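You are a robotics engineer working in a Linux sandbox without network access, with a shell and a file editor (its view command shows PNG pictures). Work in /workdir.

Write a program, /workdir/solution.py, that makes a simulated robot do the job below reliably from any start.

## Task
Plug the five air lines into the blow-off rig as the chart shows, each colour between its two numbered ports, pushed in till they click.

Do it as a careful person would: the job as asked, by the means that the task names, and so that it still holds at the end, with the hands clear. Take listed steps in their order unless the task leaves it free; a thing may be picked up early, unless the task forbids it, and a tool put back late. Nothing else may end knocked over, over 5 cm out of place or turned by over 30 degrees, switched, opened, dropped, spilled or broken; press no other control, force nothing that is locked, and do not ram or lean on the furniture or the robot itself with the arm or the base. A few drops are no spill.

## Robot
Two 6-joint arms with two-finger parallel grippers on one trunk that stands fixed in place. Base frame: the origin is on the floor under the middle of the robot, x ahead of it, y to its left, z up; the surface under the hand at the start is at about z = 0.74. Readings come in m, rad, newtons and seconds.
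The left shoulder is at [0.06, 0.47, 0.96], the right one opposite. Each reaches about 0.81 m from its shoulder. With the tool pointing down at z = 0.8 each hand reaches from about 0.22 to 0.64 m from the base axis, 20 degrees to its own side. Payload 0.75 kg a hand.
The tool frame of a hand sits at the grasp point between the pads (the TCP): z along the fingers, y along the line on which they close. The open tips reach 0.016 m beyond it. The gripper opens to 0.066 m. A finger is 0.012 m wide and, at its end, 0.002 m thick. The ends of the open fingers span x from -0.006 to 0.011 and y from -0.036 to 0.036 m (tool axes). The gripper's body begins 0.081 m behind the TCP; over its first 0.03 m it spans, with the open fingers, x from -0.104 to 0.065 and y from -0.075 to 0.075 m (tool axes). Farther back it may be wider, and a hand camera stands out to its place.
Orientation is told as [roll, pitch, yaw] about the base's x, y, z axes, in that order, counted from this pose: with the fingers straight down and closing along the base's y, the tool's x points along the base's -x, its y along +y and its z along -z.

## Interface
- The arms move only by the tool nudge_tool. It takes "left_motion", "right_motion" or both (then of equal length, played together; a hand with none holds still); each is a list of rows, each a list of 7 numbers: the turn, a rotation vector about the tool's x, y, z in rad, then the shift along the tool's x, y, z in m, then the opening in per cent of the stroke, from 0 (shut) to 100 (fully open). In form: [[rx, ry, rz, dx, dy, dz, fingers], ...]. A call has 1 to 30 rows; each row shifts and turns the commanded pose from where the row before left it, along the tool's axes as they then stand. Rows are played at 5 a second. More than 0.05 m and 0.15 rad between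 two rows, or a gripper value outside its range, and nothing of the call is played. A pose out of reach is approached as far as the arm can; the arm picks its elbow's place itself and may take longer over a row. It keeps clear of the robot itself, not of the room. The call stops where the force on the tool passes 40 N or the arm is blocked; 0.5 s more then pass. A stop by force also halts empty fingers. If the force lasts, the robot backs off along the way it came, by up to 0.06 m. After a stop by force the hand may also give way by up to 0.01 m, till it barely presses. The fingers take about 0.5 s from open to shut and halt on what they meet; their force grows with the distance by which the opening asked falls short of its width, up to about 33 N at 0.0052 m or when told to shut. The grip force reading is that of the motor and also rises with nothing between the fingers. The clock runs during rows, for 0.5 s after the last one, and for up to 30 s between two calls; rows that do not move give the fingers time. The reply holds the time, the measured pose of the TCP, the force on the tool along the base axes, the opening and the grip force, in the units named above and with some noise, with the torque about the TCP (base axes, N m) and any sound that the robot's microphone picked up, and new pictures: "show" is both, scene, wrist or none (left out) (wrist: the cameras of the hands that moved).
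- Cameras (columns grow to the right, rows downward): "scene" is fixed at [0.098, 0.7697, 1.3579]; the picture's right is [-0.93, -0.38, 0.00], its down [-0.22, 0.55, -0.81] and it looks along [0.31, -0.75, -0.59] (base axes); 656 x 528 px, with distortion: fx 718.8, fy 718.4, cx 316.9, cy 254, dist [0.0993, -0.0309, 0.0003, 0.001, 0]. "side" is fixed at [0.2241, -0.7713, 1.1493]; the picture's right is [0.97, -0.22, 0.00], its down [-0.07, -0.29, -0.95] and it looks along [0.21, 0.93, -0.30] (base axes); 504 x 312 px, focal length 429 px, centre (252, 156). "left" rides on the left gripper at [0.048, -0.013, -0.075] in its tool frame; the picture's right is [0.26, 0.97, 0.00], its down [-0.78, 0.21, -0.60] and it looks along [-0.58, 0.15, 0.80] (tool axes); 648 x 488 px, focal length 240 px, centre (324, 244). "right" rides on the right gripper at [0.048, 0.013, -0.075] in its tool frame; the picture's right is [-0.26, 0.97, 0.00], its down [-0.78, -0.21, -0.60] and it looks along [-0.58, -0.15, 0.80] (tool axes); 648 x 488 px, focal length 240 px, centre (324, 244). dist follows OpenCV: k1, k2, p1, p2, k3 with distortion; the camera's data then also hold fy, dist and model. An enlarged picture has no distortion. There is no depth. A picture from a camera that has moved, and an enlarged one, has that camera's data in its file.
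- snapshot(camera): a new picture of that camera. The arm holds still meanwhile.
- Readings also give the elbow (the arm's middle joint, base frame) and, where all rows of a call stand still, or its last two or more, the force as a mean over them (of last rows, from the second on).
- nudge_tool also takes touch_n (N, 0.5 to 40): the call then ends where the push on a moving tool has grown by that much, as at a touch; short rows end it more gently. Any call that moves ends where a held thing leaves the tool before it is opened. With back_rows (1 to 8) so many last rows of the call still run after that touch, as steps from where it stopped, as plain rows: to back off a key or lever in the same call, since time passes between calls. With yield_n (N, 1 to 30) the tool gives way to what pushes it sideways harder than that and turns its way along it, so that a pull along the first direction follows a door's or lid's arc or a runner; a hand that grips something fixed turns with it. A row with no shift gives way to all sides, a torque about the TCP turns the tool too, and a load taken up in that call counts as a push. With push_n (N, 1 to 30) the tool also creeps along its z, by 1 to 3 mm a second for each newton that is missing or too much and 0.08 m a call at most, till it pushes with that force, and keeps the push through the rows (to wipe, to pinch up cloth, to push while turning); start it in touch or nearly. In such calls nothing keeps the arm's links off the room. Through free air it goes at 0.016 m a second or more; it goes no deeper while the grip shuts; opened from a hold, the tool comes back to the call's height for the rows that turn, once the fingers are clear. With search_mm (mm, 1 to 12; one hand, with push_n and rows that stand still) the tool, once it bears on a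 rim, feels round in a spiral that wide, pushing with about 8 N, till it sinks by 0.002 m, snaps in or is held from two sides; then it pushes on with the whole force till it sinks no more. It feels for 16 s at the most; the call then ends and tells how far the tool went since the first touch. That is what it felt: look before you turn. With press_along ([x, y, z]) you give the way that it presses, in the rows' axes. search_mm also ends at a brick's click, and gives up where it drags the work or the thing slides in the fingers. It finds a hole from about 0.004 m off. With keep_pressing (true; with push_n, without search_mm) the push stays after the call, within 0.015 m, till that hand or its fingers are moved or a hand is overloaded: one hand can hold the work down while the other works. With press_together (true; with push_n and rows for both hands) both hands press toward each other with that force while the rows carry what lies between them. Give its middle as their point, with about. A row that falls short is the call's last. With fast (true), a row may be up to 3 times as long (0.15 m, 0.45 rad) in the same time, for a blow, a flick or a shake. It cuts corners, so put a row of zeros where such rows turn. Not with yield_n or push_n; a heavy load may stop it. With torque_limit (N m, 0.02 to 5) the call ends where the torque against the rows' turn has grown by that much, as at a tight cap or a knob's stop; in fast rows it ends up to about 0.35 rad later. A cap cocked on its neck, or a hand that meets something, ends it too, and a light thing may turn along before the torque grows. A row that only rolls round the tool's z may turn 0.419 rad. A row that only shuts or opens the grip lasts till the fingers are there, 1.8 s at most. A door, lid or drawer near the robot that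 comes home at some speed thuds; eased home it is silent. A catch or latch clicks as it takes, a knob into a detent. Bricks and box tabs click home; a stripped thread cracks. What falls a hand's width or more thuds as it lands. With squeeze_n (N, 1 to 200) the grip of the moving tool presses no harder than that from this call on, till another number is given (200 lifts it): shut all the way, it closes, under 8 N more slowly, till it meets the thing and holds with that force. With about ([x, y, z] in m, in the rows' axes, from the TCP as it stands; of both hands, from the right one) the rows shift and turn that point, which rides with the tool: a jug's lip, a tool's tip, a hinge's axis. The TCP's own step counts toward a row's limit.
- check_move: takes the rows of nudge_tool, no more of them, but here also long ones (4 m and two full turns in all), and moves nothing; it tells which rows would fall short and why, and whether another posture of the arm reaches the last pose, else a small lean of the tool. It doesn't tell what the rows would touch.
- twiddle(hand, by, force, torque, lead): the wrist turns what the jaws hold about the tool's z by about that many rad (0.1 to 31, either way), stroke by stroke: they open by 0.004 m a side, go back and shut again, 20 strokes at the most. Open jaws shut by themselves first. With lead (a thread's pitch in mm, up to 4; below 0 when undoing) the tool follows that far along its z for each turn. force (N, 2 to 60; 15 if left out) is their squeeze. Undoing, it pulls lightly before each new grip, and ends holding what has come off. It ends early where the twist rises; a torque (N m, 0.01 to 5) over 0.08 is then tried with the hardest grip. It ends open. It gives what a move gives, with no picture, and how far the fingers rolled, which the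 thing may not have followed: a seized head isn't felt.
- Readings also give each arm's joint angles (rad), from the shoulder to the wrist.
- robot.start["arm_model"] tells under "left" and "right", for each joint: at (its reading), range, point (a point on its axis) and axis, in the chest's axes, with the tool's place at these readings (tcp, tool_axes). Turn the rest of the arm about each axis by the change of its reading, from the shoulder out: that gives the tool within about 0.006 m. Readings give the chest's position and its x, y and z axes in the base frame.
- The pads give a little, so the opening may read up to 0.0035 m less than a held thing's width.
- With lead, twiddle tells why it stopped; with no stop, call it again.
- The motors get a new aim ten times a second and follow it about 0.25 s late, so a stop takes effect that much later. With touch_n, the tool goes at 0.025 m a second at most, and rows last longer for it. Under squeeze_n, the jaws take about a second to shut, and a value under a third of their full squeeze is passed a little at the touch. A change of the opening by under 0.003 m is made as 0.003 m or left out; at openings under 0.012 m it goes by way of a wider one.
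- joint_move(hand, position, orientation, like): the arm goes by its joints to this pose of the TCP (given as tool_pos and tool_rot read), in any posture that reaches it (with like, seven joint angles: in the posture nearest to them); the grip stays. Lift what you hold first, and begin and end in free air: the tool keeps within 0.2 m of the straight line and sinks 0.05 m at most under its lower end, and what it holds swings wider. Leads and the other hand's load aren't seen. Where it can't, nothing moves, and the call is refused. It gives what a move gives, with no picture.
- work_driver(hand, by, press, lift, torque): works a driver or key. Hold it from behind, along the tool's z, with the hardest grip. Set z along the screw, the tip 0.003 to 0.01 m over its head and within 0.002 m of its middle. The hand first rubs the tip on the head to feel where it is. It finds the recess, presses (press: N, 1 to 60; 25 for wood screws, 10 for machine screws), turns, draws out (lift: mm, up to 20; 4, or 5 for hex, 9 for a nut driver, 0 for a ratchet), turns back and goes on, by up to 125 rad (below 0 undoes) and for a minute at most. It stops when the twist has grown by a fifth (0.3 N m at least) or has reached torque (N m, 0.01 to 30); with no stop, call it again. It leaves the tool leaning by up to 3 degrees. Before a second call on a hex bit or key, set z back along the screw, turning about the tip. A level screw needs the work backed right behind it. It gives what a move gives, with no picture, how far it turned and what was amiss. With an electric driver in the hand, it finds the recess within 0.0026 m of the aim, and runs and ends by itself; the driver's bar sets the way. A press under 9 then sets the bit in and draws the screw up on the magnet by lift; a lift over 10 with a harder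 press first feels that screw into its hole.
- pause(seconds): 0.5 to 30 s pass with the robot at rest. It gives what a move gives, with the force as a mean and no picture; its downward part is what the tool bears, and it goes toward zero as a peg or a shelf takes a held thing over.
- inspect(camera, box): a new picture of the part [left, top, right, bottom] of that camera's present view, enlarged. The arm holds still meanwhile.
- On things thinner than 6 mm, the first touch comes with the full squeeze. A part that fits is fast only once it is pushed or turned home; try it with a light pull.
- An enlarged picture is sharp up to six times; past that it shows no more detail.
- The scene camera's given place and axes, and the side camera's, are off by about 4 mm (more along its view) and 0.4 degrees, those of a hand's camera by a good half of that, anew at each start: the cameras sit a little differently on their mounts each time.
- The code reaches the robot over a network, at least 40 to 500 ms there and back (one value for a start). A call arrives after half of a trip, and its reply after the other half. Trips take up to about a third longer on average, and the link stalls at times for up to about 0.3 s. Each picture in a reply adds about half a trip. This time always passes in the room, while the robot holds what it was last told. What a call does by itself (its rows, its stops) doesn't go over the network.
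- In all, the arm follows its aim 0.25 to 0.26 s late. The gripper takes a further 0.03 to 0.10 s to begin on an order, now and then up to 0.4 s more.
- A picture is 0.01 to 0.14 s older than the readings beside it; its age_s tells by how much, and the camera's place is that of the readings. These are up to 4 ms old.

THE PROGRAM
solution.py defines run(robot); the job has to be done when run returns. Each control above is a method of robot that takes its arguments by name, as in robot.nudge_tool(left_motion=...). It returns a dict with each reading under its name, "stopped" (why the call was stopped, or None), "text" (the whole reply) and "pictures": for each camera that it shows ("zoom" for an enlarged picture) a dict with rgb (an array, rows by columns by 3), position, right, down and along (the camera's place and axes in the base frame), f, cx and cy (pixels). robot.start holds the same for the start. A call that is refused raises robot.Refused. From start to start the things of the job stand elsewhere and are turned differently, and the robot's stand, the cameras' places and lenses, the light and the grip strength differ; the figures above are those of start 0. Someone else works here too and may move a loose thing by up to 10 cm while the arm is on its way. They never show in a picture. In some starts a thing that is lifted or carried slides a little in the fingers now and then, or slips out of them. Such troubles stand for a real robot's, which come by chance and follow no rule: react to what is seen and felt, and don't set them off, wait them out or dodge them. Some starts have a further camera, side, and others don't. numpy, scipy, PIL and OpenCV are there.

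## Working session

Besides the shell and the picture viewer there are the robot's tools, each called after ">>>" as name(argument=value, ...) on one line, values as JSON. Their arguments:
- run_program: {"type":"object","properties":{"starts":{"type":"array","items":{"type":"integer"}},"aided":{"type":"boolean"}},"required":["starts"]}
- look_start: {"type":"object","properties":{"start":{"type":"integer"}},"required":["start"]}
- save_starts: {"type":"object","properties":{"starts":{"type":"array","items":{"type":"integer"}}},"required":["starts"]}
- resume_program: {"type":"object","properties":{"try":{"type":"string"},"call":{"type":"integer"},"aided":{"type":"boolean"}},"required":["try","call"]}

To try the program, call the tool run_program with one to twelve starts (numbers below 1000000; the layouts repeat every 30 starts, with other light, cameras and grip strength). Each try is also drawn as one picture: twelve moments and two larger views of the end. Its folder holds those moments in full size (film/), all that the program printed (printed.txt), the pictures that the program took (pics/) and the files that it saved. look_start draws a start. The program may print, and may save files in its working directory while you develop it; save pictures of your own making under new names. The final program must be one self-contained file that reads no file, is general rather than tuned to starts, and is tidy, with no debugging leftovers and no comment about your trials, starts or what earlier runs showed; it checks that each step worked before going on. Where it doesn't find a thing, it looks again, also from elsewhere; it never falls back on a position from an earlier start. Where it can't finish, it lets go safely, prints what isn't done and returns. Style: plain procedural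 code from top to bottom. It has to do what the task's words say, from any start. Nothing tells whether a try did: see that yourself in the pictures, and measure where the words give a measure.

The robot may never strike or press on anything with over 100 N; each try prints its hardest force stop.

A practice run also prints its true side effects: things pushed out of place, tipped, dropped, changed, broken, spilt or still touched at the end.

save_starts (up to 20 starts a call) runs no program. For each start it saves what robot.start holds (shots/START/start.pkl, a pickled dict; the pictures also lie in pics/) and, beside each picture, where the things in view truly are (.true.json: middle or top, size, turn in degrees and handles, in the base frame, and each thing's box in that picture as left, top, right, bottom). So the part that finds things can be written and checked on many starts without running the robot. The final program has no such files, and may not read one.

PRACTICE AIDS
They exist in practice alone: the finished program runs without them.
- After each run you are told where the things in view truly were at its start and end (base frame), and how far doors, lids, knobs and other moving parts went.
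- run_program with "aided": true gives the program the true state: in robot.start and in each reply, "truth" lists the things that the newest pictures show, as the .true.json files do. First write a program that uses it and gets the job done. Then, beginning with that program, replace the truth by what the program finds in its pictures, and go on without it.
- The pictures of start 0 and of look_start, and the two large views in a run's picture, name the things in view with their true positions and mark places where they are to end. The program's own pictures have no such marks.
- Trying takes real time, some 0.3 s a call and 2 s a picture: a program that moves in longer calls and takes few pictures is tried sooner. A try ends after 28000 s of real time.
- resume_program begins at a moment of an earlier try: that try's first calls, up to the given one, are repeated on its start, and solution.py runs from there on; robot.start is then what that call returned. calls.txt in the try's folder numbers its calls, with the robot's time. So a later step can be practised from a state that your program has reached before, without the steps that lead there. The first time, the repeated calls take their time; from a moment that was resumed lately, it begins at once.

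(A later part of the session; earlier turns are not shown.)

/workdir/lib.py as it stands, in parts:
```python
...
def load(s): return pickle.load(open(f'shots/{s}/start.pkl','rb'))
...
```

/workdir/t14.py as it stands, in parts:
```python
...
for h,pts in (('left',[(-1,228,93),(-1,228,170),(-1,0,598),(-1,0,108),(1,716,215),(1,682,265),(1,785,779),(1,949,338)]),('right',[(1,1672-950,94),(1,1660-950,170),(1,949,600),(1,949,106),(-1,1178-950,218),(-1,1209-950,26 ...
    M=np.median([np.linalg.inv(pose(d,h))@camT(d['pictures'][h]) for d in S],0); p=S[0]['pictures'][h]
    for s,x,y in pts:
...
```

```bash
cd /workdir; mkdir -p src; python3 - <<'E'
import pickle
P=pickle.load(open('par.pkl','rb')); print({k:round(float(v*0.966),1) for k,v in P.items()})
E
cat > src/a_geom.py <<'E'
"""Plug the five air lines into the blow-off rig.

All places are in the rig's frame: the origin is on the line through the ports, x runs into the
ports, y to the left and z up. The arms' readings are off by millimetres and degrees, so each
hand camera keeps measuring where it truly is against the rig's face.
"""
import cv2
import numpy as np
from scipy.spatial.transform import Rotation

# The chart: which two ports each colour joins.
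CHART = {"green": (2, 6), "blue": (1, 3), "yellow": (5, 9), "red": (4, 8), "black": (7, 10)}

# The rig's face (m).
PORT_Y = dict(enumerate((0.2743, 0.2339, 0.1732, 0.1329, 0.0926,
                         0.0321, -0.0082, -0.0708, -0.1292, -0.2743), 1))
NAME_PLATES = ((1, 2, 0.0368), (3, 5, 0.0566), (6, 7, 0.0364), (8, 9, 0.0474), (10, 10, 0.0183))
BENCH = -0.0395
BENCH_IN_BASE = 0.74

# A plug, along its axis from the joint between the coloured and the brass hexagon (m).
PLUG_TIP, PLUG_FRONT, PLUG_BACK, PLUG_BOOT = 0.0258, 0.0116, -0.0155, -0.0225
PLUG_CORNER, PLUG_FLAT, NIPPLE = 0.00808, 0.007, 0.0029

# The hand: the rear corner of a fingertip in the tool's frame, and the stroke (m).
FINGER_HEEL = np.array([0.008, 0.0, 0.016])
STROKE = 0.066
JOINTS = [0, 1, 3, 4, 5, 6]
# How far a joint's aim leads it while it turns up or down (rad).
LEAD_UP = np.array([0.003, 0.007, 0.009, 0.004, 0.001, 0.004])
LEAD_DOWN = np.array([-0.003, -0.026, -0.005, -0.004, -0.005, -0.004])
FINGERS_DOWN = np.diag([-1.0, 1.0, -1.0])
X, Y, Z = np.eye(3)


class Trouble(Exception):
    """A step did not work."""


# ---------------------------------------------------------------- poses

def pose(position=(0, 0, 0), turn=np.eye(3)):
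    matrix = np.eye(4)
    matrix[:3, :3], matrix[:3, 3] = turn, position
    return matrix


def euler(axes, angles):
    return Rotation.from_euler(axes, angles, degrees=True).as_matrix()


def inverse(a):
    return pose(-a[:3, :3].T @ a[:3, 3], a[:3, :3].T)


def placed(a, points):
    return np.asarray(points) @ a[:3, :3].T + a[:3, 3]


def shifted(a, shift):
    return pose(a[:3, 3] + shift, a[:3, :3])


def moved(a, change):
    """The pose after a shift and a turn about its own origin, both along the outer axes."""
    return pose(a[:3, 3] + change[:3], cv2.Rodrigues(np.array(change[3:], float))[0] @ a[:3, :3])


def change_to(a, b):
    return np.r_[b[:3, 3] - a[:3, 3], Rotation.from_matrix(b[:3, :3] @ a[:3, :3].T).as_rotvec()]


def hand_pose(position, tilt, yaw=0.0, roll=0.0):
    """Fingers leaning forward by tilt, rolled about the forward line, then turned (degrees)."""
    return pose(position, euler("yxz", [-tilt, roll, yaw]) @ FINGERS_DOWN)


def unit(vectors):
    return vectors / (np.linalg.norm(vectors, axis=-1, keepdims=True) + 1e-12)

E
cat > src/b_arm.py <<'E'

# ---------------------------------------------------------------- the arms

def read_pose(reply, hand):
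    turn = Rotation.from_euler("xyz", reply[hand + "_tool_rot"]).as_matrix()
    return pose(reply[hand + "_tool_pos"], turn @ FINGERS_DOWN)


def camera_pose(picture):
    axes = np.array([picture["right"], picture["down"], picture["along"]]).T
    return pose(picture["position"], Rotation.from_matrix(axes).as_matrix())


def new_arm(start, hand):
    """All that is kept about one arm. Its errors are a shift of its base, five terms for each
    joint (see joint_terms) and the camera's seat."""
    model, chest = start["arm_model"][hand], np.array(start["chest position"])
    spread = np.r_[[0.008] * 3, 0.02, 0.015, 0.015, 0.035, 0.03, 0.035, [0.012] * 6,
                   [0.003] * 12, [0.001, 0.001, 0.001, 0.003, 0.003, 0.003],
                   [0.002] * 3, [0.005] * 3]
    at = np.array(model["at"])[JOINTS]
    return {"hand": hand, "side": 1 if hand == "left" else -1, "at": at,
            "range": np.array(model["range"])[JOINTS],
            "points": np.array(model["point"])[JOINTS] + chest,
            "axes": unit(np.array(model["axis"])[JOINTS]),
            "tool": pose(model["tcp"] + chest,
                         Rotation.from_matrix(np.array(model["tool_axes"]).T).as_matrix()),
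            "seat": inverse(read_pose(start, hand)) @ camera_pose(start["pictures"][hand]),
            "errors": np.zeros(len(spread)), "doubt": np.diag(spread ** 2), "play": spread[27:33],
            "base": np.eye(4), "joints": at, "aim": at, "measured_at": at,
            "grip": 100.0, "reply": start}


def forward(arm, joints):
    """The tool's pose in the base frame, and how it changes with each joint."""
    turns = Rotation.from_rotvec(arm["axes"] * (joints - arm["at"])[:, None]).as_matrix()
    link, points, axes = np.eye(4), [], []
    for turn, point, axis in zip(turns, arm["points"], arm["axes"]):
        points.append(placed(link, point))
        axes.append(link[:3, :3] @ axis)
        link = link @ pose(point - turn @ point, turn)
    tool = link @ arm["tool"]
    return tool, np.r_[np.cross(axes, tool[:3, 3] - np.array(points)).T, np.array(axes).T]


def backward(arm, tool, joints):
    """The joints near the given ones that put the tool at a pose in the base frame, or None."""
    for _ in range(40):
        now, rates = forward(arm, joints)
        miss = change_to(now, tool)
        if np.abs(miss).max() < 2e-6:
            return joints
        step = np.linalg.solve(rates.T @ rates + 1e-6 * np.eye(6), rates.T @ miss)
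        joints = np.clip(joints + step * min(1, 0.3 / np.abs(step).max()), *arm["range"].T)
    return None


def joint_terms(arm, joints):
    """Each joint's error is an offset, a slope, a ripple and the play in its gears."""
    angle = joints - arm["at"]
    return np.hstack([np.diag(term) for term in
                      (np.ones(6), angle, np.sin(3 * angle), np.cos(3 * angle), np.ones(6))])


def true_tool(arm, joints=None):
    joints = arm["joints"] if joints is None else joints
    tool = forward(arm, joints + joint_terms(arm, joints) @ arm["errors"][3:33])[0]
    return shifted(arm["base"] @ tool, arm["errors"][:3])


def true_seat(arm):
    return moved(arm["seat"], arm["errors"][33:])


def joints_for(arm, tool, near=None):
    """The readings at which the tool truly has this pose, or None if it is out of reach."""
    near = arm["joints"] if near is None else near
    target = inverse(arm["base"]) @ shifted(tool, -arm["errors"][:3])
    true = backward(arm, target, near)
    if true is None:
        return None
    joints = true - joint_terms(arm, true) @ arm["errors"][3:33]
    return true - joint_terms(arm, joints) @ arm["errors"][3:33]


def expected_camera(arm):
    """Where the hand camera should be, and how that depends on the arm's errors."""
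    joints = arm["joints"]
    kept = np.exp(-np.abs(joints - arm["measured_at"]) / 0.2)
    fading = np.r_[np.ones(27), kept, np.ones(6)]
    arm["errors"] = arm["errors"] * fading
    arm["doubt"] = arm["doubt"] * np.outer(fading, fading)
    arm["doubt"][27:33, 27:33] += np.diag((1 - kept ** 2) * arm["play"] ** 2)
    arm["measured_at"] = joints
    tool = true_tool(arm)
    camera = tool @ true_seat(arm)
    rates = np.kron(np.eye(2), arm["base"][:3, :3]) @ forward(arm, joints)[1]
    rates[:3] += np.cross(rates[3:].T, camera[:3, 3] - tool[:3, 3]).T
    return camera, np.hstack([np.eye(6)[:, :3], rates @ joint_terms(arm, joints),
                              np.kron(np.eye(2), tool[:3, :3])])


def learn(arm, rates, expected_doubt, change, doubt):
    """A Kalman step on the arm's errors, after a fit has changed a pose and narrowed its doubt."""
    gain = arm["doubt"] @ rates.T @ np.linalg.inv(expected_doubt)
    arm["errors"] = arm["errors"] + gain @ change
    arm["doubt"] = arm["doubt"] - gain @ (expected_doubt - doubt) @ gain.T


def take_readings(arm, reply, loaded=False):
    hand = arm["hand"]
    read = np.array(reply[hand + "_joint angles"])[JOINTS]
    fine = backward(arm, read_pose(reply, hand), read)
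    arm["joints"] = read if fine is None or np.abs(fine - read).max() > 0.01 else fine
    arm["reply"] = reply
    if not loaded:
        arm["aim"] = np.clip(arm["aim"], arm["joints"] + LEAD_DOWN - 0.005,
                             arm["joints"] + LEAD_UP + 0.005)


def send(robot, arm, aims, grip=None, rest=1, loaded=False, **options):
    """Play aims (poses in the base frame), one row each. Tells whether all were played."""
    arm["grip"] = arm["grip"] if grip is None else float(np.clip(grip, 0, 100))
    last, rows = forward(arm, arm["aim"])[0], []
    for aim in aims:
        step = inverse(last) @ aim
        turn = Rotation.from_matrix(step[:3, :3]).as_rotvec()
        rows.append([*np.round(turn, 5).tolist(), *step[:3, 3].tolist(), arm["grip"]])
        last = aim
        joints = backward(arm, aim, arm["aim"])
        arm["aim"] = arm["aim"] if joints is None else joints
    rows += [[0, 0, 0, 0, 0, 0, arm["grip"]]] * rest
    for first in range(0, len(rows), 30):
        reply = robot.nudge_tool(**{arm["hand"] + "_motion": rows[first:first + 30]}, **options)
        if reply["stopped"]:
            break
    take_readings(arm, reply, loaded and not reply["stopped"])
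    return not reply["stopped"]


def line_between(a, b, stride):
    change = change_to(a, b)
    count = max(np.linalg.norm(change[:3]) / stride, np.linalg.norm(change[3:]) / 0.1, 1)
    return [moved(a, change * part) for part in np.linspace(0, 1, int(np.ceil(count)) + 1)[1:]]


def travel(robot, arm, tools, grip=None, stride=0.025, onward=None):
    """Go through true poses in straight lines. The last aim leads the joints for the way that the
    hand goes next (onward) or else the way that it came."""
    joints, way = arm["joints"], [forward(arm, arm["aim"])[0]]
    for index, tool in enumerate(tools):
        before, joints = joints, joints_for(arm, tool, joints)
        if joints is None:
            raise Trouble("out of reach")
        aim = joints
        if index == len(tools) - 1:
            end, rates = forward(arm, joints)
            heading = change_to(forward(arm, before)[0], end)
            if onward is not None:
                heading = np.r_[arm["base"][:3, :3].T @ onward * 0.02, 0, 0, 0]
            share = np.clip(0.5 + np.linalg.solve(rates, heading) / 0.02, 0, 1)
            aim = joints + LEAD_DOWN + (LEAD_UP - LEAD_DOWN) * share
        way += line_between(way[-1], forward(arm, aim)[0], stride)
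    return send(robot, arm, way[1:], grip)


def slide(robot, arm, shift, stride=0.01, **options):
    """Shift the aim without turning it."""
    aim = forward(arm, arm["aim"])[0]
    end = shifted(aim, arm["base"][:3, :3].T @ shift)
    return send(robot, arm, line_between(aim, end, stride), **options)


def glide(robot, arm, point, goal, steps):
    """Bring a point of the tool to a goal in steps, each making up for what the last one missed."""
    start = placed(true_tool(arm), point)
    for part in np.linspace(0, 1, steps + 1)[1:]:
        target = start + (goal - start) * part
        if not slide(robot, arm, target - placed(true_tool(arm), point)):
            return False
    return True


def set_grip(robot, arm, grip):
    send(robot, arm, [], grip, rest=3)
    return arm["reply"][arm["hand"] + "_grip_width"]

E
cat > src/c_fit.py <<'E'

# ---------------------------------------------------------------- fitting edges to pictures

def project(picture, points):
    """Pixels of points given in the camera's frame."""
    flat = points[..., :2] / np.maximum(points[..., 2:], 1e-3)
    if "dist" in picture:
        radius = np.minimum((flat ** 2).sum(-1, keepdims=True), 1)
        flat = flat * (1 + picture["dist"][0] * radius + picture["dist"][1] * radius ** 2)
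    return flat * [picture["f"], picture.get("fy", picture["f"])] + [picture["cx"], picture["cy"]]


def sample(image, pixels):
    """The image's values at the pixels; nan outside of it."""
    grid = pixels.reshape(-1, pixels.shape[-2], 2).astype(np.float32)
    parts = [cv2.remap(image, grid[first:first + 30000], None, cv2.INTER_LINEAR,
                       borderMode=cv2.BORDER_CONSTANT, borderValue=(np.nan,) * 4)
             for first in range(0, len(grid), 30000)]
    return np.concatenate(parts).reshape(*pixels.shape[:-1], -1)


def channels(picture, blur=0.8):
    """Brightness, red less green, green less blue, and a mark on large dark parts (the hands)."""
    rgb = cv2.GaussianBlur(picture["rgb"].astype(np.float32), (0, 0), blur)
    size = int(picture["f"] / 240 * 4) * 2 + 1
    dark = (cv2.GaussianBlur(rgb.max(2), (0, 0), 1.5) < 58).astype(np.uint8)
    dark = cv2.morphologyEx(dark, cv2.MORPH_OPEN, np.ones((size + 4, size + 4), np.uint8))
    dark = cv2.dilate(dark, np.ones((size, size), np.uint8))
    return np.dstack([rgb.mean(2), rgb[..., 0] - rgb[..., 1], rgb[..., 1] - rgb[..., 2],
                      dark.astype(np.float32)])


def find_edges(image, pixels, normals, rises, reach):
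    """How far along its normal each edge lies, and how plainly it shows (0 to 1). rises weighs
    the channels that grow along the normal; without it, any change of colour counts."""
    steps = np.arange(-reach - 1.5, reach + 1.6, 0.5)
    values = sample(image, pixels[:, None] + normals[:, None] * steps[:, None])
    inside = np.isfinite(values).all((1, 2))
    values = np.nan_to_num(values)
    slopes, steps = values[:, 4:, :3] - values[:, :-4, :3], steps[2:-2]
    if rises is None:
        slopes = np.linalg.norm(slopes, axis=2)
    else:
        slopes = np.maximum((slopes * rises[:, None]).sum(2), 0) * (values[:, 2:-2, 3] < 0.5)
    peaks = (slopes[:, 1:-1] >= slopes[:, 2:]) & (slopes[:, 1:-1] >= slopes[:, :-2])
    merit = np.sqrt(slopes[:, 1:-1]) * peaks * np.exp(-(steps[1:-1] / reach) ** 2)
    best, each = merit.argmax(1) + 1, np.arange(len(pixels))
    before, top, after = (slopes[each, best + side] for side in (-1, 0, 1))
    fine = 0.25 * np.clip((after - before) / np.maximum(2 * top - before - after, 1e-3), -2, 2)
    plain = np.clip((top - 3.5) / 14, 0, 1) * peaks[each, best - 1] * inside
    return steps[best] + fine, plain, inside & (values[:, len(steps) // 2 + 2, 3] < 0.5)


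def fit_pose(picture, image, edges, seen, first, expected, doubt, reaches):
    """Refine a pose till a model's edges lie on the picture's.

    edges(pose) gives the model's points, a direction across or along each edge, and the rises;
    seen(pose, points) puts them in the camera's frame. Gives the pose, the doubt that is left and
    how well each edge point agrees (0 to 1, nan where it is out of sight)."""
    now, prior = first, np.linalg.inv(doubt)
    for reach in reaches:
        points, along, across, rises = edges(now)
        pixels = project(picture, seen(now, points))
        normals = unit(project(picture, seen(now, points + along * 1e-4)) - pixels) @ [[0, -1], [1, 0]]
        if rises is not None:
            inward = project(picture, seen(now, points + across * 1e-4)) - pixels
            normals *= np.sign((inward * normals).sum(1))[:, None]
        offsets, plain, clear = find_edges(image, pixels, normals, rises, reach)
        found, scale = pixels + normals * offsets[:, None], max(0.35 * reach, 0.6)
        rates = np.stack([((project(picture, seen(moved(now, step), points)) - pixels)
                           * normals).sum(1) / 1e-5 for step in np.eye(6) * 1e-5], 1)
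        for _ in range(3):
            miss = ((found - project(picture, seen(now, points))) * normals).sum(1)
            weights = plain / (1 + (miss / scale) ** 2) ** 2 / scale ** 2
            sureness = rates.T @ (rates * weights[:, None]) + prior
            pull = rates.T @ (weights * miss) + prior @ change_to(now, expected)
            now = moved(now, np.linalg.solve(sureness, pull))
    agreement = plain * np.exp(-0.5 * (miss / scale) ** 2)
    if rises is not None:
        agreement = np.where(clear, agreement, np.nan)
    return now, np.linalg.inv(sureness), agreement


def from_camera(camera, points):
    return placed(inverse(camera), points)


def spaced(a, b, count):
    return list(np.linspace(a, b, 2 * count + 1)[1::2])


def spread_of(*sizes):
    return np.diag(np.square(sizes))

E
cat > src/d_rig.py <<'E'

# ---------------------------------------------------------------- the rig

def rig_edges():
    """Points on the edges of the rig's face: place, direction along the edge, direction across it
    and what rises that way."""
    brighter, warmer, rows = (1, 0, 0), (0, 1, 1), []

    def frame(middle, half, top, bottom, wide, high):
        corners = [np.array([0, middle + y, z]) for y, z in
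                   ((half, top), (-half, top), (-half, bottom), (half, bottom))]
        for index, (inward, count) in enumerate(((-Z, wide), (Y, high), (Z, wide), (-Y, high))):
            for point in spaced(corners[index], corners[(index + 1) % 4], count):
                rows.append((point, np.cross(inward, X), inward, brighter))

    for y in PORT_Y.values():
        for count, radius, sense in ((16, 0.00808, -1), (8, 0.00433, 1)):
            for angle in (np.arange(count) + 0.5) * 2 * np.pi / count:
                out = np.array([0, np.cos(angle), np.sin(angle)])
                rows.append(([0.0004, y, 0] + out * radius, np.cross(out, X), out * sense, warmer))
        frame(y, 0.01124, 0.0333, 0.0148, 4, 4)
    for first, last, half in NAME_PLATES:
        frame((PORT_Y[first] + PORT_Y[last]) / 2, half, -0.0179, -0.0286, int(half / 0.0036), 2)
    for point in spaced([0.0017, 0.29, BENCH], [0.0017, -0.29, BENCH], 60):
        rows.append((point, Y, -Z, warmer))
    return [np.array(column, float) for column in zip(*rows)]


RIG_EDGES = rig_edges()


def contrast(picture, image, pairs, rises):
    """For each trial, how many pairs of points (camera frame) straddle an edge as they should."""
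    values = sample(image, project(picture, pairs).reshape(len(pairs), -1, 2))
    values = values.reshape(len(pairs), -1, 2, 4)
    rise = ((values[:, :, 0, :3] - values[:, :, 1, :3]) * rises).sum(2)
    return np.nansum(np.clip(rise / 30, -1, 1) * (values[..., 3].sum(2) < 0.1), 1)


def straddling(step):
    points, _, across, rises = (column[::step] for column in RIG_EDGES)
    return np.stack([points + across * 0.002, points - across * 0.002], 1), rises


def search_rig(pictures):
    """The rig's pose in the base frame, roughly, from pictures of the fixed cameras."""
    pairs, rises = straddling(3)
    for middle, half in ((PORT_Y[4], 0.06), ((PORT_Y[6] + PORT_Y[7]) / 2, 0.04)):
        for side in (1, -1):
            for x in np.linspace(0.01, 0.055, 6):
                edge = np.array([x, middle + side * half, 0.038])
                pairs = np.r_[pairs, [[edge + side * 0.012 * Y, edge - side * 0.012 * Y]]]
                rises = np.r_[rises, [[0, 1, 1]]]
    images = [channels(picture, 1.2) for picture in pictures]
    grid = np.mgrid[0.44:0.68:0.004, -0.2:0.2:0.004, 0:1].reshape(3, -1).T
    grid[:, 2] = BENCH_IN_BASE - BENCH
    trials = []
    for yaw in np.arange(-7.5, 7.6, 1.5):
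        points = (pairs @ euler("z", yaw).T)[None] + grid[:, None, None]
        scores = sum(contrast(picture, image, from_camera(camera_pose(picture), points), rises)
                     for picture, image in zip(pictures, images))
        trials.append((scores.max(), yaw, scores.argmax()))
    score, yaw, index = max(trials)
    return pose(grid[index], euler("z", yaw)), score


def search_turn(picture, camera):
    """The turn of a hand camera, within some degrees, that best puts the rig where it is seen."""
    pairs, rises = straddling(2)
    pairs = from_camera(camera, pairs)
    turns = np.radians(np.mgrid[-7:7.1:0.6, -7:7.1:0.6, -6:6.1:1.5].reshape(3, -1).T)
    turns = Rotation.from_rotvec(turns).as_matrix()
    scores = contrast(picture, channels(picture, 1.5), pairs[None] @ turns[:, None], rises)
    return camera @ pose(turn=turns[scores.argmax()])


def locate_camera(arm, picture, search=False):
    """The camera's true pose from the rig in its picture, which also teaches the arm's errors.
    Also tells whether the rig was seen."""
    expected, rates = expected_camera(arm)
    doubt = rates @ arm["doubt"] @ rates.T + spread_of(*[0.0004] * 3, *[0.0012] * 3)
    zoom = picture["f"] / 240
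    reaches = np.array([8, 6, 4, 3, 2, 2] if search else [5, 3.5, 2.5, 2]) * zoom ** 0.6
    first = search_turn(picture, expected) if search else expected
    camera, left, agreement = fit_pose(picture, channels(picture), lambda _: RIG_EDGES, from_camera,
                                       first, expected, doubt, reaches)
    count, change = np.nansum(agreement), change_to(expected, camera)
    share, surprise = count / max(np.isfinite(agreement).sum(), 1), change @ np.linalg.solve(doubt, change)
    trace("rig", arm, picture, camera=camera, count=count, share=share, surprise=surprise, change=change)
    if count < (80 if search else 25) or share < 0.3 or surprise > 60:
        return expected, False
    learn(arm, rates, doubt, change, left + spread_of(*[0.0001] * 3, *[0.0005] * 3))
    return camera, True


def locate_fingers(arm, picture):
    """Learn how the camera sits on the hand from the outline of the open fingertips."""
    rows = []
    for side, corners in ((-arm["side"], ((5.0, 43.8), (8.0, 34.8), (-2.7, 33.4), (-12.0, 36.8))),
                          (arm["side"], ((5.4, 43.9), (7.7, 34.1), (-1.4, 33.2), (-9.7, 38.8)))):
        corners = np.array([(x, side * y, 16) for x, y in corners]) / 1000
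        for a, b in zip(corners, corners[1:]):
            for point in spaced(a, b, 8)[1:-1]:
                out = unit(np.cross(b - a, Z))
                rows.append((point, b - a, out * np.sign(out @ (point - corners.mean(0))), (1, 0, 0)))
    outline = [np.array(column, float) for column in zip(*rows)]
    image = channels(picture)
    image[..., 0], image[..., 3] = 60 * np.log(image[..., 0] + 10), 0
    expected, rates = true_seat(arm), np.eye(39)[33:]
    doubt = rates @ arm["doubt"] @ rates.T + spread_of(*[0.0004] * 3, *[0.001] * 3)
    seat, left, agreement = fit_pose(picture, image, lambda _: outline, from_camera,
                                     expected, expected, doubt, (12, 9, 6, 4, 3, 2))
    trace("fingers", arm, picture, change=change_to(expected, seat), share=np.nanmean(agreement))
    if np.nanmean(agreement) < 0.5:
        return False
    learn(arm, rates, doubt, change_to(expected, seat), left)
    return True

E
cat > src/e_plug.py <<'E'

# ---------------------------------------------------------------- one plug

def behind_hexagon(points, eye):
    """Which points of a plug its own body hides from the eye (all in the plug's frame)."""
    angles = np.radians(np.arange(30, 360, 60))
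    faces = np.r_[np.c_[0 * angles, np.cos(angles), np.sin(angles)], [X, -X]]
    limits = np.r_[[PLUG_FLAT] * 6, PLUG_FRONT, -PLUG_BACK] - 0.0002
    rates = (eye - points) @ faces.T
    parts = (limits - points @ faces.T) / np.where(np.abs(rates) < 1e-9, 1e-9, rates)
    return np.where(rates < 0, parts, 0).max(1) < np.where(rates > 0, parts, 1).min(1)


def plug_edges(eye):
    """Points on the edges of a plug that show from the eye, and the direction of each edge."""
    points, along = [], []

    def edge(a, b, count):
        points.extend(np.linspace(0.85 * a + 0.15 * b, 0.15 * a + 0.85 * b, count))
        along.extend([unit(b - a)] * count)

    def corner(x, index):
        angle = index * np.pi / 3
        return np.array([x, PLUG_CORNER * np.cos(angle), PLUG_CORNER * np.sin(angle)])

    facing = [unit(corner(0, k) + corner(0, k + 1)) @ eye > 0.011 for k in range(6)]
    for k in range(6):
        if facing[k] or facing[k - 1]:
            edge(corner(0, k), corner(PLUG_FRONT, k), 5)
            edge(corner(0, k), corner(PLUG_BACK, k), 6)
        if facing[k]:
            edge(corner(0, k), corner(0, k + 1), 4)
            edge(corner(PLUG_FRONT, k), corner(PLUG_FRONT, k + 1), 4)
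        if facing[k] != (eye[0] < PLUG_BOOT):
            edge(corner(PLUG_BACK, k), corner(PLUG_BACK, k + 1), 4)
    up = unit(eye * [0, 1, 1])
    side = np.cross(X, up)
    for sense in (side, -side):
        edge(X * PLUG_FRONT + sense * NIPPLE, X * (PLUG_TIP - 0.003) + sense * NIPPLE, 9)
        edge(X * PLUG_BACK + sense * 0.0041, X * PLUG_BOOT + sense * 0.0031, 3)
    for angle in np.linspace(-0.9, 0.9, 5):
        points.append(X * PLUG_TIP + (up * np.cos(angle) + side * np.sin(angle)) * 0.002)
        along.append(side * np.cos(angle) - up * np.sin(angle))
    points, along = np.array(points), np.array(along)
    shown = ~behind_hexagon(points, eye)
    return points[shown], along[shown], None, None


def fit_plug(picture, image, camera, first, expected, doubt, reaches):
    """Refine a plug's pose; reaches are in mm. Gives the pose and how well it agrees (0 to 1)."""
    scale = picture["f"] / np.linalg.norm(first[:3, 3] - camera[:3, 3]) / 1000
    plug, _, agreement = fit_pose(
        picture, image, lambda now: plug_edges(from_camera(now, camera[:3, 3])),
        lambda now, points: placed(inverse(camera) @ now, points),
        first, expected, doubt, np.maximum(np.array(reaches) * scale, 1.5))
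    return plug, agreement.mean()


def close_look(robot, arm, camera, points, least=150):
    """An enlarged picture from the hand camera of the part that holds these points."""
    lens = arm["lens"]
    pixels = project(lens, from_camera(camera, points))
    height, width = lens["rgb"].shape[:2]
    low, high = pixels.min(0), pixels.max(0)
    size = np.array([width, height]) * min(max(*((high - low) / [width, height]), least / width), 1)
    corner = np.clip((low + high - size) / 2, 0, [width, height] - size)
    box = np.round(np.r_[corner, corner + size]).astype(int).tolist()
    return robot.inspect(camera=arm["hand"], box=box)["pictures"]["zoom"]

E
sed -i 's/"grip": 100.0, "reply": start}/"lens": start["pictures"][hand], "grip": 100.0, "reply": start}/' src/b_arm.py
cat > src/trace.py <<'E'

import pickle, time
np.set_printoptions(precision=4, suppress=True, linewidth=170)
LOG = []
def trace(tag, arm=None, picture=None, **info):
    if picture is not None:
        picture = {k: v for k, v in picture.items() if k != "rgb"} | {"png": cv2.imencode(".png", picture["rgb"])[1] if not LOG or not any(e["picture"] is not None and e["picture"].get("id") is picture["rgb"] for e in LOG[-8:]) else None, "id": picture["rgb"]}
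    if arm is not None:
        arm = {k: (v.copy() if isinstance(v, np.ndarray) else v) for k, v in arm.items() if k not in ("lens", "reply")} | {"text": arm["reply"]["text"], "time": arm["reply"].get("time")}
    LOG.append(dict(tag=tag, arm=arm, picture=picture, **info))
    for e in LOG[-10:-9]:
        if e["picture"]: e["picture"].pop("id", None)
def dump():
    for e in LOG:
        if e["picture"]: e["picture"].pop("id", None)
    pickle.dump(LOG, open("log.pkl", "wb"))
def mm(v): return np.round(np.array(v) * 1000, 1).tolist()
def deg(v): return np.round(np.degrees(v), 1).tolist()
E
cat > build.sh <<'E'
#!/bin/bash
# build.sh tail-file : development build with tracing
cd /workdir; cat src/[a-p]_*.py "$@" src/trace.py > solution.py; python3 -c "import solution"
E
chmod +x build.sh
cat > exp1.py <<'E'

def park(robot, arm, grip=None):
    up = true_tool(arm); up[2, 3] = max(up[2, 3], 0.09)
    travel(robot, arm, [up, hand_pose([-0.22, 0, 0.19], 15) + pose([0, arm["base"][1, 3] + arm["side"] * 0.33, 0], np.zeros((3, 3))) * [[1], [1], [1], [0]]], grip, 0.04)

def snap(robot, arm):
    return robot.snapshot(camera=arm["hand"])["pictures"][arm["hand"]]

def calibrate(robot, arm):
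    s, y0 = arm["side"], arm["base"][1, 3]
    for i, (x, y, z, tilt, yaw, roll) in enumerate(((-0.12, 0.10, 0.05, 33, 0, -8), (-0.08, 0.03, 0.04, 25, -10, -15), (-0.12, 0.16, 0.06, 15, 20, 0), (-0.08, 0.24, 0.04, 22, -15, 0))):
        travel(robot, arm, [hand_pose([x, y0 + s * y, z], tilt, s * yaw, s * roll)], 100, 0.04)
        picture = snap(robot, arm)
        if i == 0: locate_fingers(arm, picture)
        locate_camera(arm, picture, search=i < 2)
        e = LOG[-1]; print(arm["hand"], int(e["count"]), round(e["share"], 2), int(e["surprise"]), mm(e["change"][:3]), deg(e["change"][3:]))

def grasp_pose(plug, tilt):
    yaw = np.degrees(np.arctan2(plug[1, 0], plug[0, 0]))
    tool = hand_pose([0, 0, 0], tilt, yaw)
    heel = plug[:3, 3] + euler("z", yaw) @ [-0.0065, 0, -PLUG_FLAT + 0.0003]
    return shifted(tool, heel - placed(tool, FINGER_HEEL))

def look_held(robot, arm, held, extra=(), first=False):
    camera = true_tool(arm) @ true_seat(arm); plug = true_tool(arm) @ held
    box = placed(plug, [[x, y, z] for x in (-0.028, 0.03) for y in (-0.012, 0.012) for z in (-0.01, 0.01)])
    picture = close_look(robot, arm, camera, np.r_[box, np.reshape(extra, (-1, 3))])
    camera, ok = locate_camera(arm, picture); e = LOG[-1]
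    seat = true_seat(arm)
    new, score = fit_plug(picture, channels(picture), seat, held, held, spread_of(0.003, 0.001, 0.003, 0.02, 0.1, 0.2), (2.5, 2, 1.5, 1, 0.7, 0.5, 0.4))
    trace("held", arm, picture, camera=seat, plug=new, score=score)
    plug = camera @ inverse(seat) @ new
    print(" held", round(score, 2), mm(change_to(held, new)[:3]), deg(change_to(held, new)[3:]), "rig", ok, int(e["count"]), round(e["share"], 2), mm(e["change"][:3]), "tip", mm(placed(plug, X * PLUG_TIP)), "dir", deg(plug[1:3, 0]))
    return new

def job(robot):
    start = robot.start
    arms = [new_arm(start, h) for h in ("left", "right")]
    rig, score = search_rig([start["pictures"][c] for c in ("scene", "side")])
    print(rig[:3, 3], score)
    for arm in arms: arm["base"] = inverse(rig)
    for arm in arms: park(robot, arm)
    arm = arms[0]; calibrate(robot, arm)
    plugs = [t for t in start["truth"] if t["name"] == "blue air plug"]
    for t, port in zip(sorted(plugs, key=lambda t: -t["centre"][1]), (1, 3)):
        plug = inverse(rig) @ pose(t["centre"], euler("z", t["yaw"] - 90)); plug[2, 3] = BENCH + PLUG_FLAT
        tilt = 20
        hover = shifted(grasp_pose(plug, tilt), [0, 0, 0.035])
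        travel(robot, arm, [shifted(hover, [0, 0, 0.03]), hover], 45)
        picture = snap(robot, arm); camera, ok = locate_camera(arm, picture); image = channels(picture)
        fits = [fit_plug(picture, image, camera, shifted(plug, [dx, dy, 0]), plug, spread_of(0.01, 0.01, 0.001, 0.02, 0.02, 0.1), (2.5, 2, 1.5, 1, 0.7)) for dx in (-0.005, 0, 0.005) for dy in (-0.008, -0.004, 0, 0.004, 0.008)]
        new, score = max(fits, key=lambda f: f[1]); trace("lying", arm, picture, camera=camera, plug=new, score=score)
        print("lying", ok, round(score, 2), mm(change_to(plug, new)[:3]), deg(change_to(plug, new)[3:])); plug = new
        grasp = grasp_pose(plug, tilt)
        travel(robot, arm, [shifted(grasp, [0, 0, 0.016])])
        glide(robot, arm, FINGER_HEEL, placed(grasp, FINGER_HEEL), 3)
        print("at grasp", mm(change_to(grasp, true_tool(arm))[:3]), deg(change_to(grasp, true_tool(arm))[3:]), arm["reply"]["left_wrist_force"])
        width = set_grip(robot, arm, 0); print("width", width, arm["reply"]["left_grip_force"])
        held = inverse(true_tool(arm)) @ plug; held[1, 3] = 0
        held = look_held(robot, arm, held)
        up = shifted(true_tool(arm), [0, 0, 0.055]); travel(robot, arm, [up])
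        held = look_held(robot, arm, held)
        def tool_for(gap, dz=0):
            axis = held[:3, 0]; lean = np.degrees(np.arctan2(axis[2], -axis[0]))
            tool = hand_pose([0, 0, 0], lean, 0, 0)
            return shifted(tool, np.array([-gap, PORT_Y[port], dz]) - placed(tool @ held, X * PLUG_TIP))
        travel(robot, arm, [tool_for(0.04, 0.015), tool_for(0.02)], onward=X)
        tip = lambda: placed(held, X * PLUG_TIP)
        extra = [[0, PORT_Y[port] + y, z] for y in (-0.03, 0.03) for z in (-0.04, 0.035)]
        held = look_held(robot, arm, held, extra)
        glide(robot, arm, tip(), np.array([-0.009, PORT_Y[port], 0]), 2)
        held = look_held(robot, arm, held, extra)
        glide(robot, arm, tip(), np.array([-0.003, PORT_Y[port], 0]), 1)
        held = look_held(robot, arm, held, extra)
        for i in range(14):
            ok = slide(robot, arm, X * 0.003, loaded=True, rest=2); r = arm["reply"]
            sound = [l for l in r["text"].split("\n") if not l.startswith(("left_", "right_", "chest", "time", "left joints"))]
            print(i, mm(placed(true_tool(arm), tip()) - [0, PORT_Y[port], 0]), deg((true_tool(arm) @ held)[1:3, 0]), r["left_mean force"], r["left_moment"], mm(arm["aim"] - arm["joints"]), r["stopped"], sound)
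            if i in (3, 7): look_held(robot, arm, held, extra)
            if sound or not ok: break
        look_held(robot, arm, held, extra)
        slide(robot, arm, -X * 0.005, loaded=True)
        set_grip(robot, arm, 40)
        travel(robot, arm, [shifted(true_tool(arm), [-0.01, 0, 0.04])])
        trace("after", arm, snap(robot, arm))
    park(robot, arm)

def run(robot):
    try: job(robot)
    finally: dump()
E
./build.sh exp1.py
```

```text
{'ro': 8.1, 'ri': 4.3, 'rh': 3.6, 'rx': 0.4, 'lw': 11.2, 'lt': 33.3, 'lb': 14.8, 'pt': -17.9, 'pb': -28.6, 'bot': -31.9, 'top': 38.6, 'tab': -39.5, 'fx': 1.7, 'y0': 274.3, 'y1': 233.9, 'y2': 173.2, 'y3': 132.9, 'y4': 92.6, 'y5': 32.1, 'y6': -8.2, 'y7': -70.7, 'y8': -129.2, 'y9': -274.3, 'w0': 36.8, 'w1': 56.6, 'w2': 36.4, 'w3': 47.4, 'w4': 18.3, 'bw': 2.9, 'end': 309.1}
```

>>> run_program(starts=[0], aided=true)

```text
start 0: the program ran to its end; ended at 91 s after 66 calls; force stops 1, the hardest at 40 N; side effects: none; picture: runs/008_start0/film.png
truly, at the start (base frame, m): green air line middle [0.302, 0.312, 0.743]; green air plug middle [0.425, 0.311, 0.747], turned 78.0 degrees; green air plug middle [0.415, 0.264, 0.747], turned 78.0 degrees; blue air line middle [0.321, 0.208, 0.743]; blue air plug middle [0.444, 0.201, 0.747], turned 76.0 degrees; blue air plug middle [0.432, 0.155, 0.747], turned 76.0 degrees; yellow air line middle [0.342, 0.015, 0.743]; yellow air plug middle [0.428, 0.103, 0.747], turned 129.0 degrees; yellow air plug middle [0.453, 0.063, 0.747], turned 125.0 degrees; red air line middle [0.348, -0.113, 0.743]; red air plug middle [0.429, -0.02, 0.747], turned 124.0 degrees; red air plug middle [0.459, -0.059, 0.747], turned 127.0 degrees; black air line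 middle [0.305, -0.088, 0.745]; black air plug middle [0.422, -0.127, 0.747], turned 61.0 degrees; black air plug middle [0.398, -0.169, 0.747], turned 59.0 degrees; bored steel block middle [0.342, -0.335, 0.758], turned -87.0 degrees
truly, at the end (base frame, m): green air line middle [0.301, 0.312, 0.743]; green air plug middle [0.425, 0.311, 0.747], turned 78.0 degrees; green air plug middle [0.415, 0.265, 0.747], turned 78.0 degrees; blue air line middle [0.403, 0.294, 0.751]; blue air plug middle [0.526, 0.33, 0.779], turned 90.0 degrees; blue air plug middle [0.517, 0.232, 0.747], turned 75.0 degrees; yellow air line middle [0.342, 0.015, 0.743]; yellow air plug middle [0.428, 0.103, 0.747], turned 129.0 degrees; yellow air plug middle [0.453, 0.063, 0.747], turned 125.0 degrees; red air line middle [0.348, -0.113, 0.743]; red air plug middle [0.429, -0.02, 0.747], turned 124.0 degrees; red air plug middle [0.459, -0.059, 0.747], turned 127.0 degrees; black air line middle [0.305, -0.088, 0.745]; black air plug middle [0.422, -0.127, 0.747], turned 61.0 degrees; black air plug middle [0.398, -0.169, 0.747], turned 59.0 degrees; bored steel block middle [0.342, -0.335, 0.758], turned -87.0 degrees
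2, -0.34, -0.05] [-1.4, 7.9, -4.6, -9.4, 2.2, 3.7] None []
2 [3.9, 0.1, 0.4] [0.2, 0.1] [-17.54, 4.64, 4.29] [-0.1, -0.34, -0.06] [-3.1, 10.2, -7.4, -8.6, -1.9, 1.2] None []
3 [7.2, 0.0, 0.2] [0.3, 0.0] [-18.58, 5.46, 5.33] [-0.12, -0.33, -0.05] [-3.0, 8.8, -5.1, -9.2, -3.9, 0.9] None []
 held 0.6 [-0.3, 0.1, 0.4] [-0.0, -1.5, 0.1] rig True 28 0.37 [-0.0, -0.0, 0.3] tip [7.6, 274.3, 0.9] dir [0.2, 1.5]
4 [8.6, -0.2, -1.1] [0.4, -0.3] [-22.19, 5.85, 6.9] [-0.1, -0.4, -0.05] [-5.3, 7.7, -8.0, -6.6, -5.0, -4.7] None []
5 [9.0, -0.2, -1.9] [0.4, -0.8] [-27.4, 6.72, 8.9] [-0.11, -0.36, 0.0] [-6.3, 9.2, -10.1, -12.8, -13.7, -0.6] None []
6 [9.4, -0.3, -2.6] [0.5, -1.2] [-32.13, 7.99, 10.6] [-0.11, -0.35, -0.03] [-8.2, 11.1, -14.6, -13.3, -18.8, -3.3] None []
7 [9.6, -0.2, -3.8] [0.6, -1.8] [-36.16, 8.36, 12.57] [-0.03, -0.14, -0.03] [-8.0, 12.0, -10.0, -9.0, -10.0, -2.9] stopped in row 3 (left hand): the force on the tool passed its limit at 40 N (the readings are from after the stop); the commanded pose is now the measured one ['stops so far: 1, the hardest at 40 N', 'stopped in row 3 (left hand): the force on the tool passed its limit at 40 N (the readings are from after the stop); the commanded pose is now the measured one']
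 held 0.51 [1.7, 0.0, -1.7] [1.3, -0.5, -2.5] rig False 24 0.36 [-0.1, 0.1, 0.3] tip [7.5, 275.0, -2.4] dir [2.5, -1.3]
 held 0.51 [1.9, -0.1, -2.0] [1.4, -0.0, -2.4] rig False 24 0.37 [-0.2, 0.1, 0.2] tip [7.2, 274.8, -2.3] dir [2.4, -1.7]
lying True 0.19 [-0.8, -4.0, -0.2] [-0.4, 0.2, -4.8]
at grasp [-0.1, 0.4, -0.7] [0.8, 0.7, -0.4] [-10.1, 7.3, 5.3]
width 0.0146 32.9
 held 0.31 [3.5, 0.1, -1.6] [0.9, 4.2, -1.0] rig False 0 0.0 [0.0, 0.0, 0.0] tip [-92.0, 88.2, -34.2] dir [-17.8, -4.2]
 held 0.31 [-0.2, -0.0, 0.2] [0.3, 0.1, -0.2] rig False 5 0.5 [-0.0, -0.2, -0.0] tip [-93.5, 87.8, 17.3] dir [-17.8, -4.5]
 held 0.32 [-0.0, -0.0, 0.4] [0.4, -1.5, -0.0] rig True 45 0.64 [0.0, -0.2, -0.2] tip [-23.2, 172.4, -0.1] dir [0.9, 1.3]
 held 0.31 [-0.7, 0.1, 1.0] [0.2, -0.4, -0.1] rig True 39 0.59 [-0.1, -0.2, -0.0] tip [-10.0, 172.3, -2.5] dir [0.6, 1.8]
 held 0.29 [0.6, -0.0, -0.6] [0.4, -0.8, -0.3] rig True 39 0.55 [-0.0, 0.1, -0.1] tip [-7.5, 173.9, -3.1] dir [0.8, 1.9]
0 [-6.1, 0.6, -3.1] [1.1, 1.7] [-22.4, 9.98, 3.98] [-0.23, -0.26, -0.07] [-10.0, 8.0, -12.1, -0.7, -2.5, -9.8] None ['stops so far: 1, the hardest at 40 N']
 held 0.3 [0.4, -0.1, -0.5] [0.1, -0.1, -0.0] rig True 44 0.52 [-0.1, 0.0, 0.1] tip [-6.7, 173.7, -2.7] dir [1.1, 1.8]
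```

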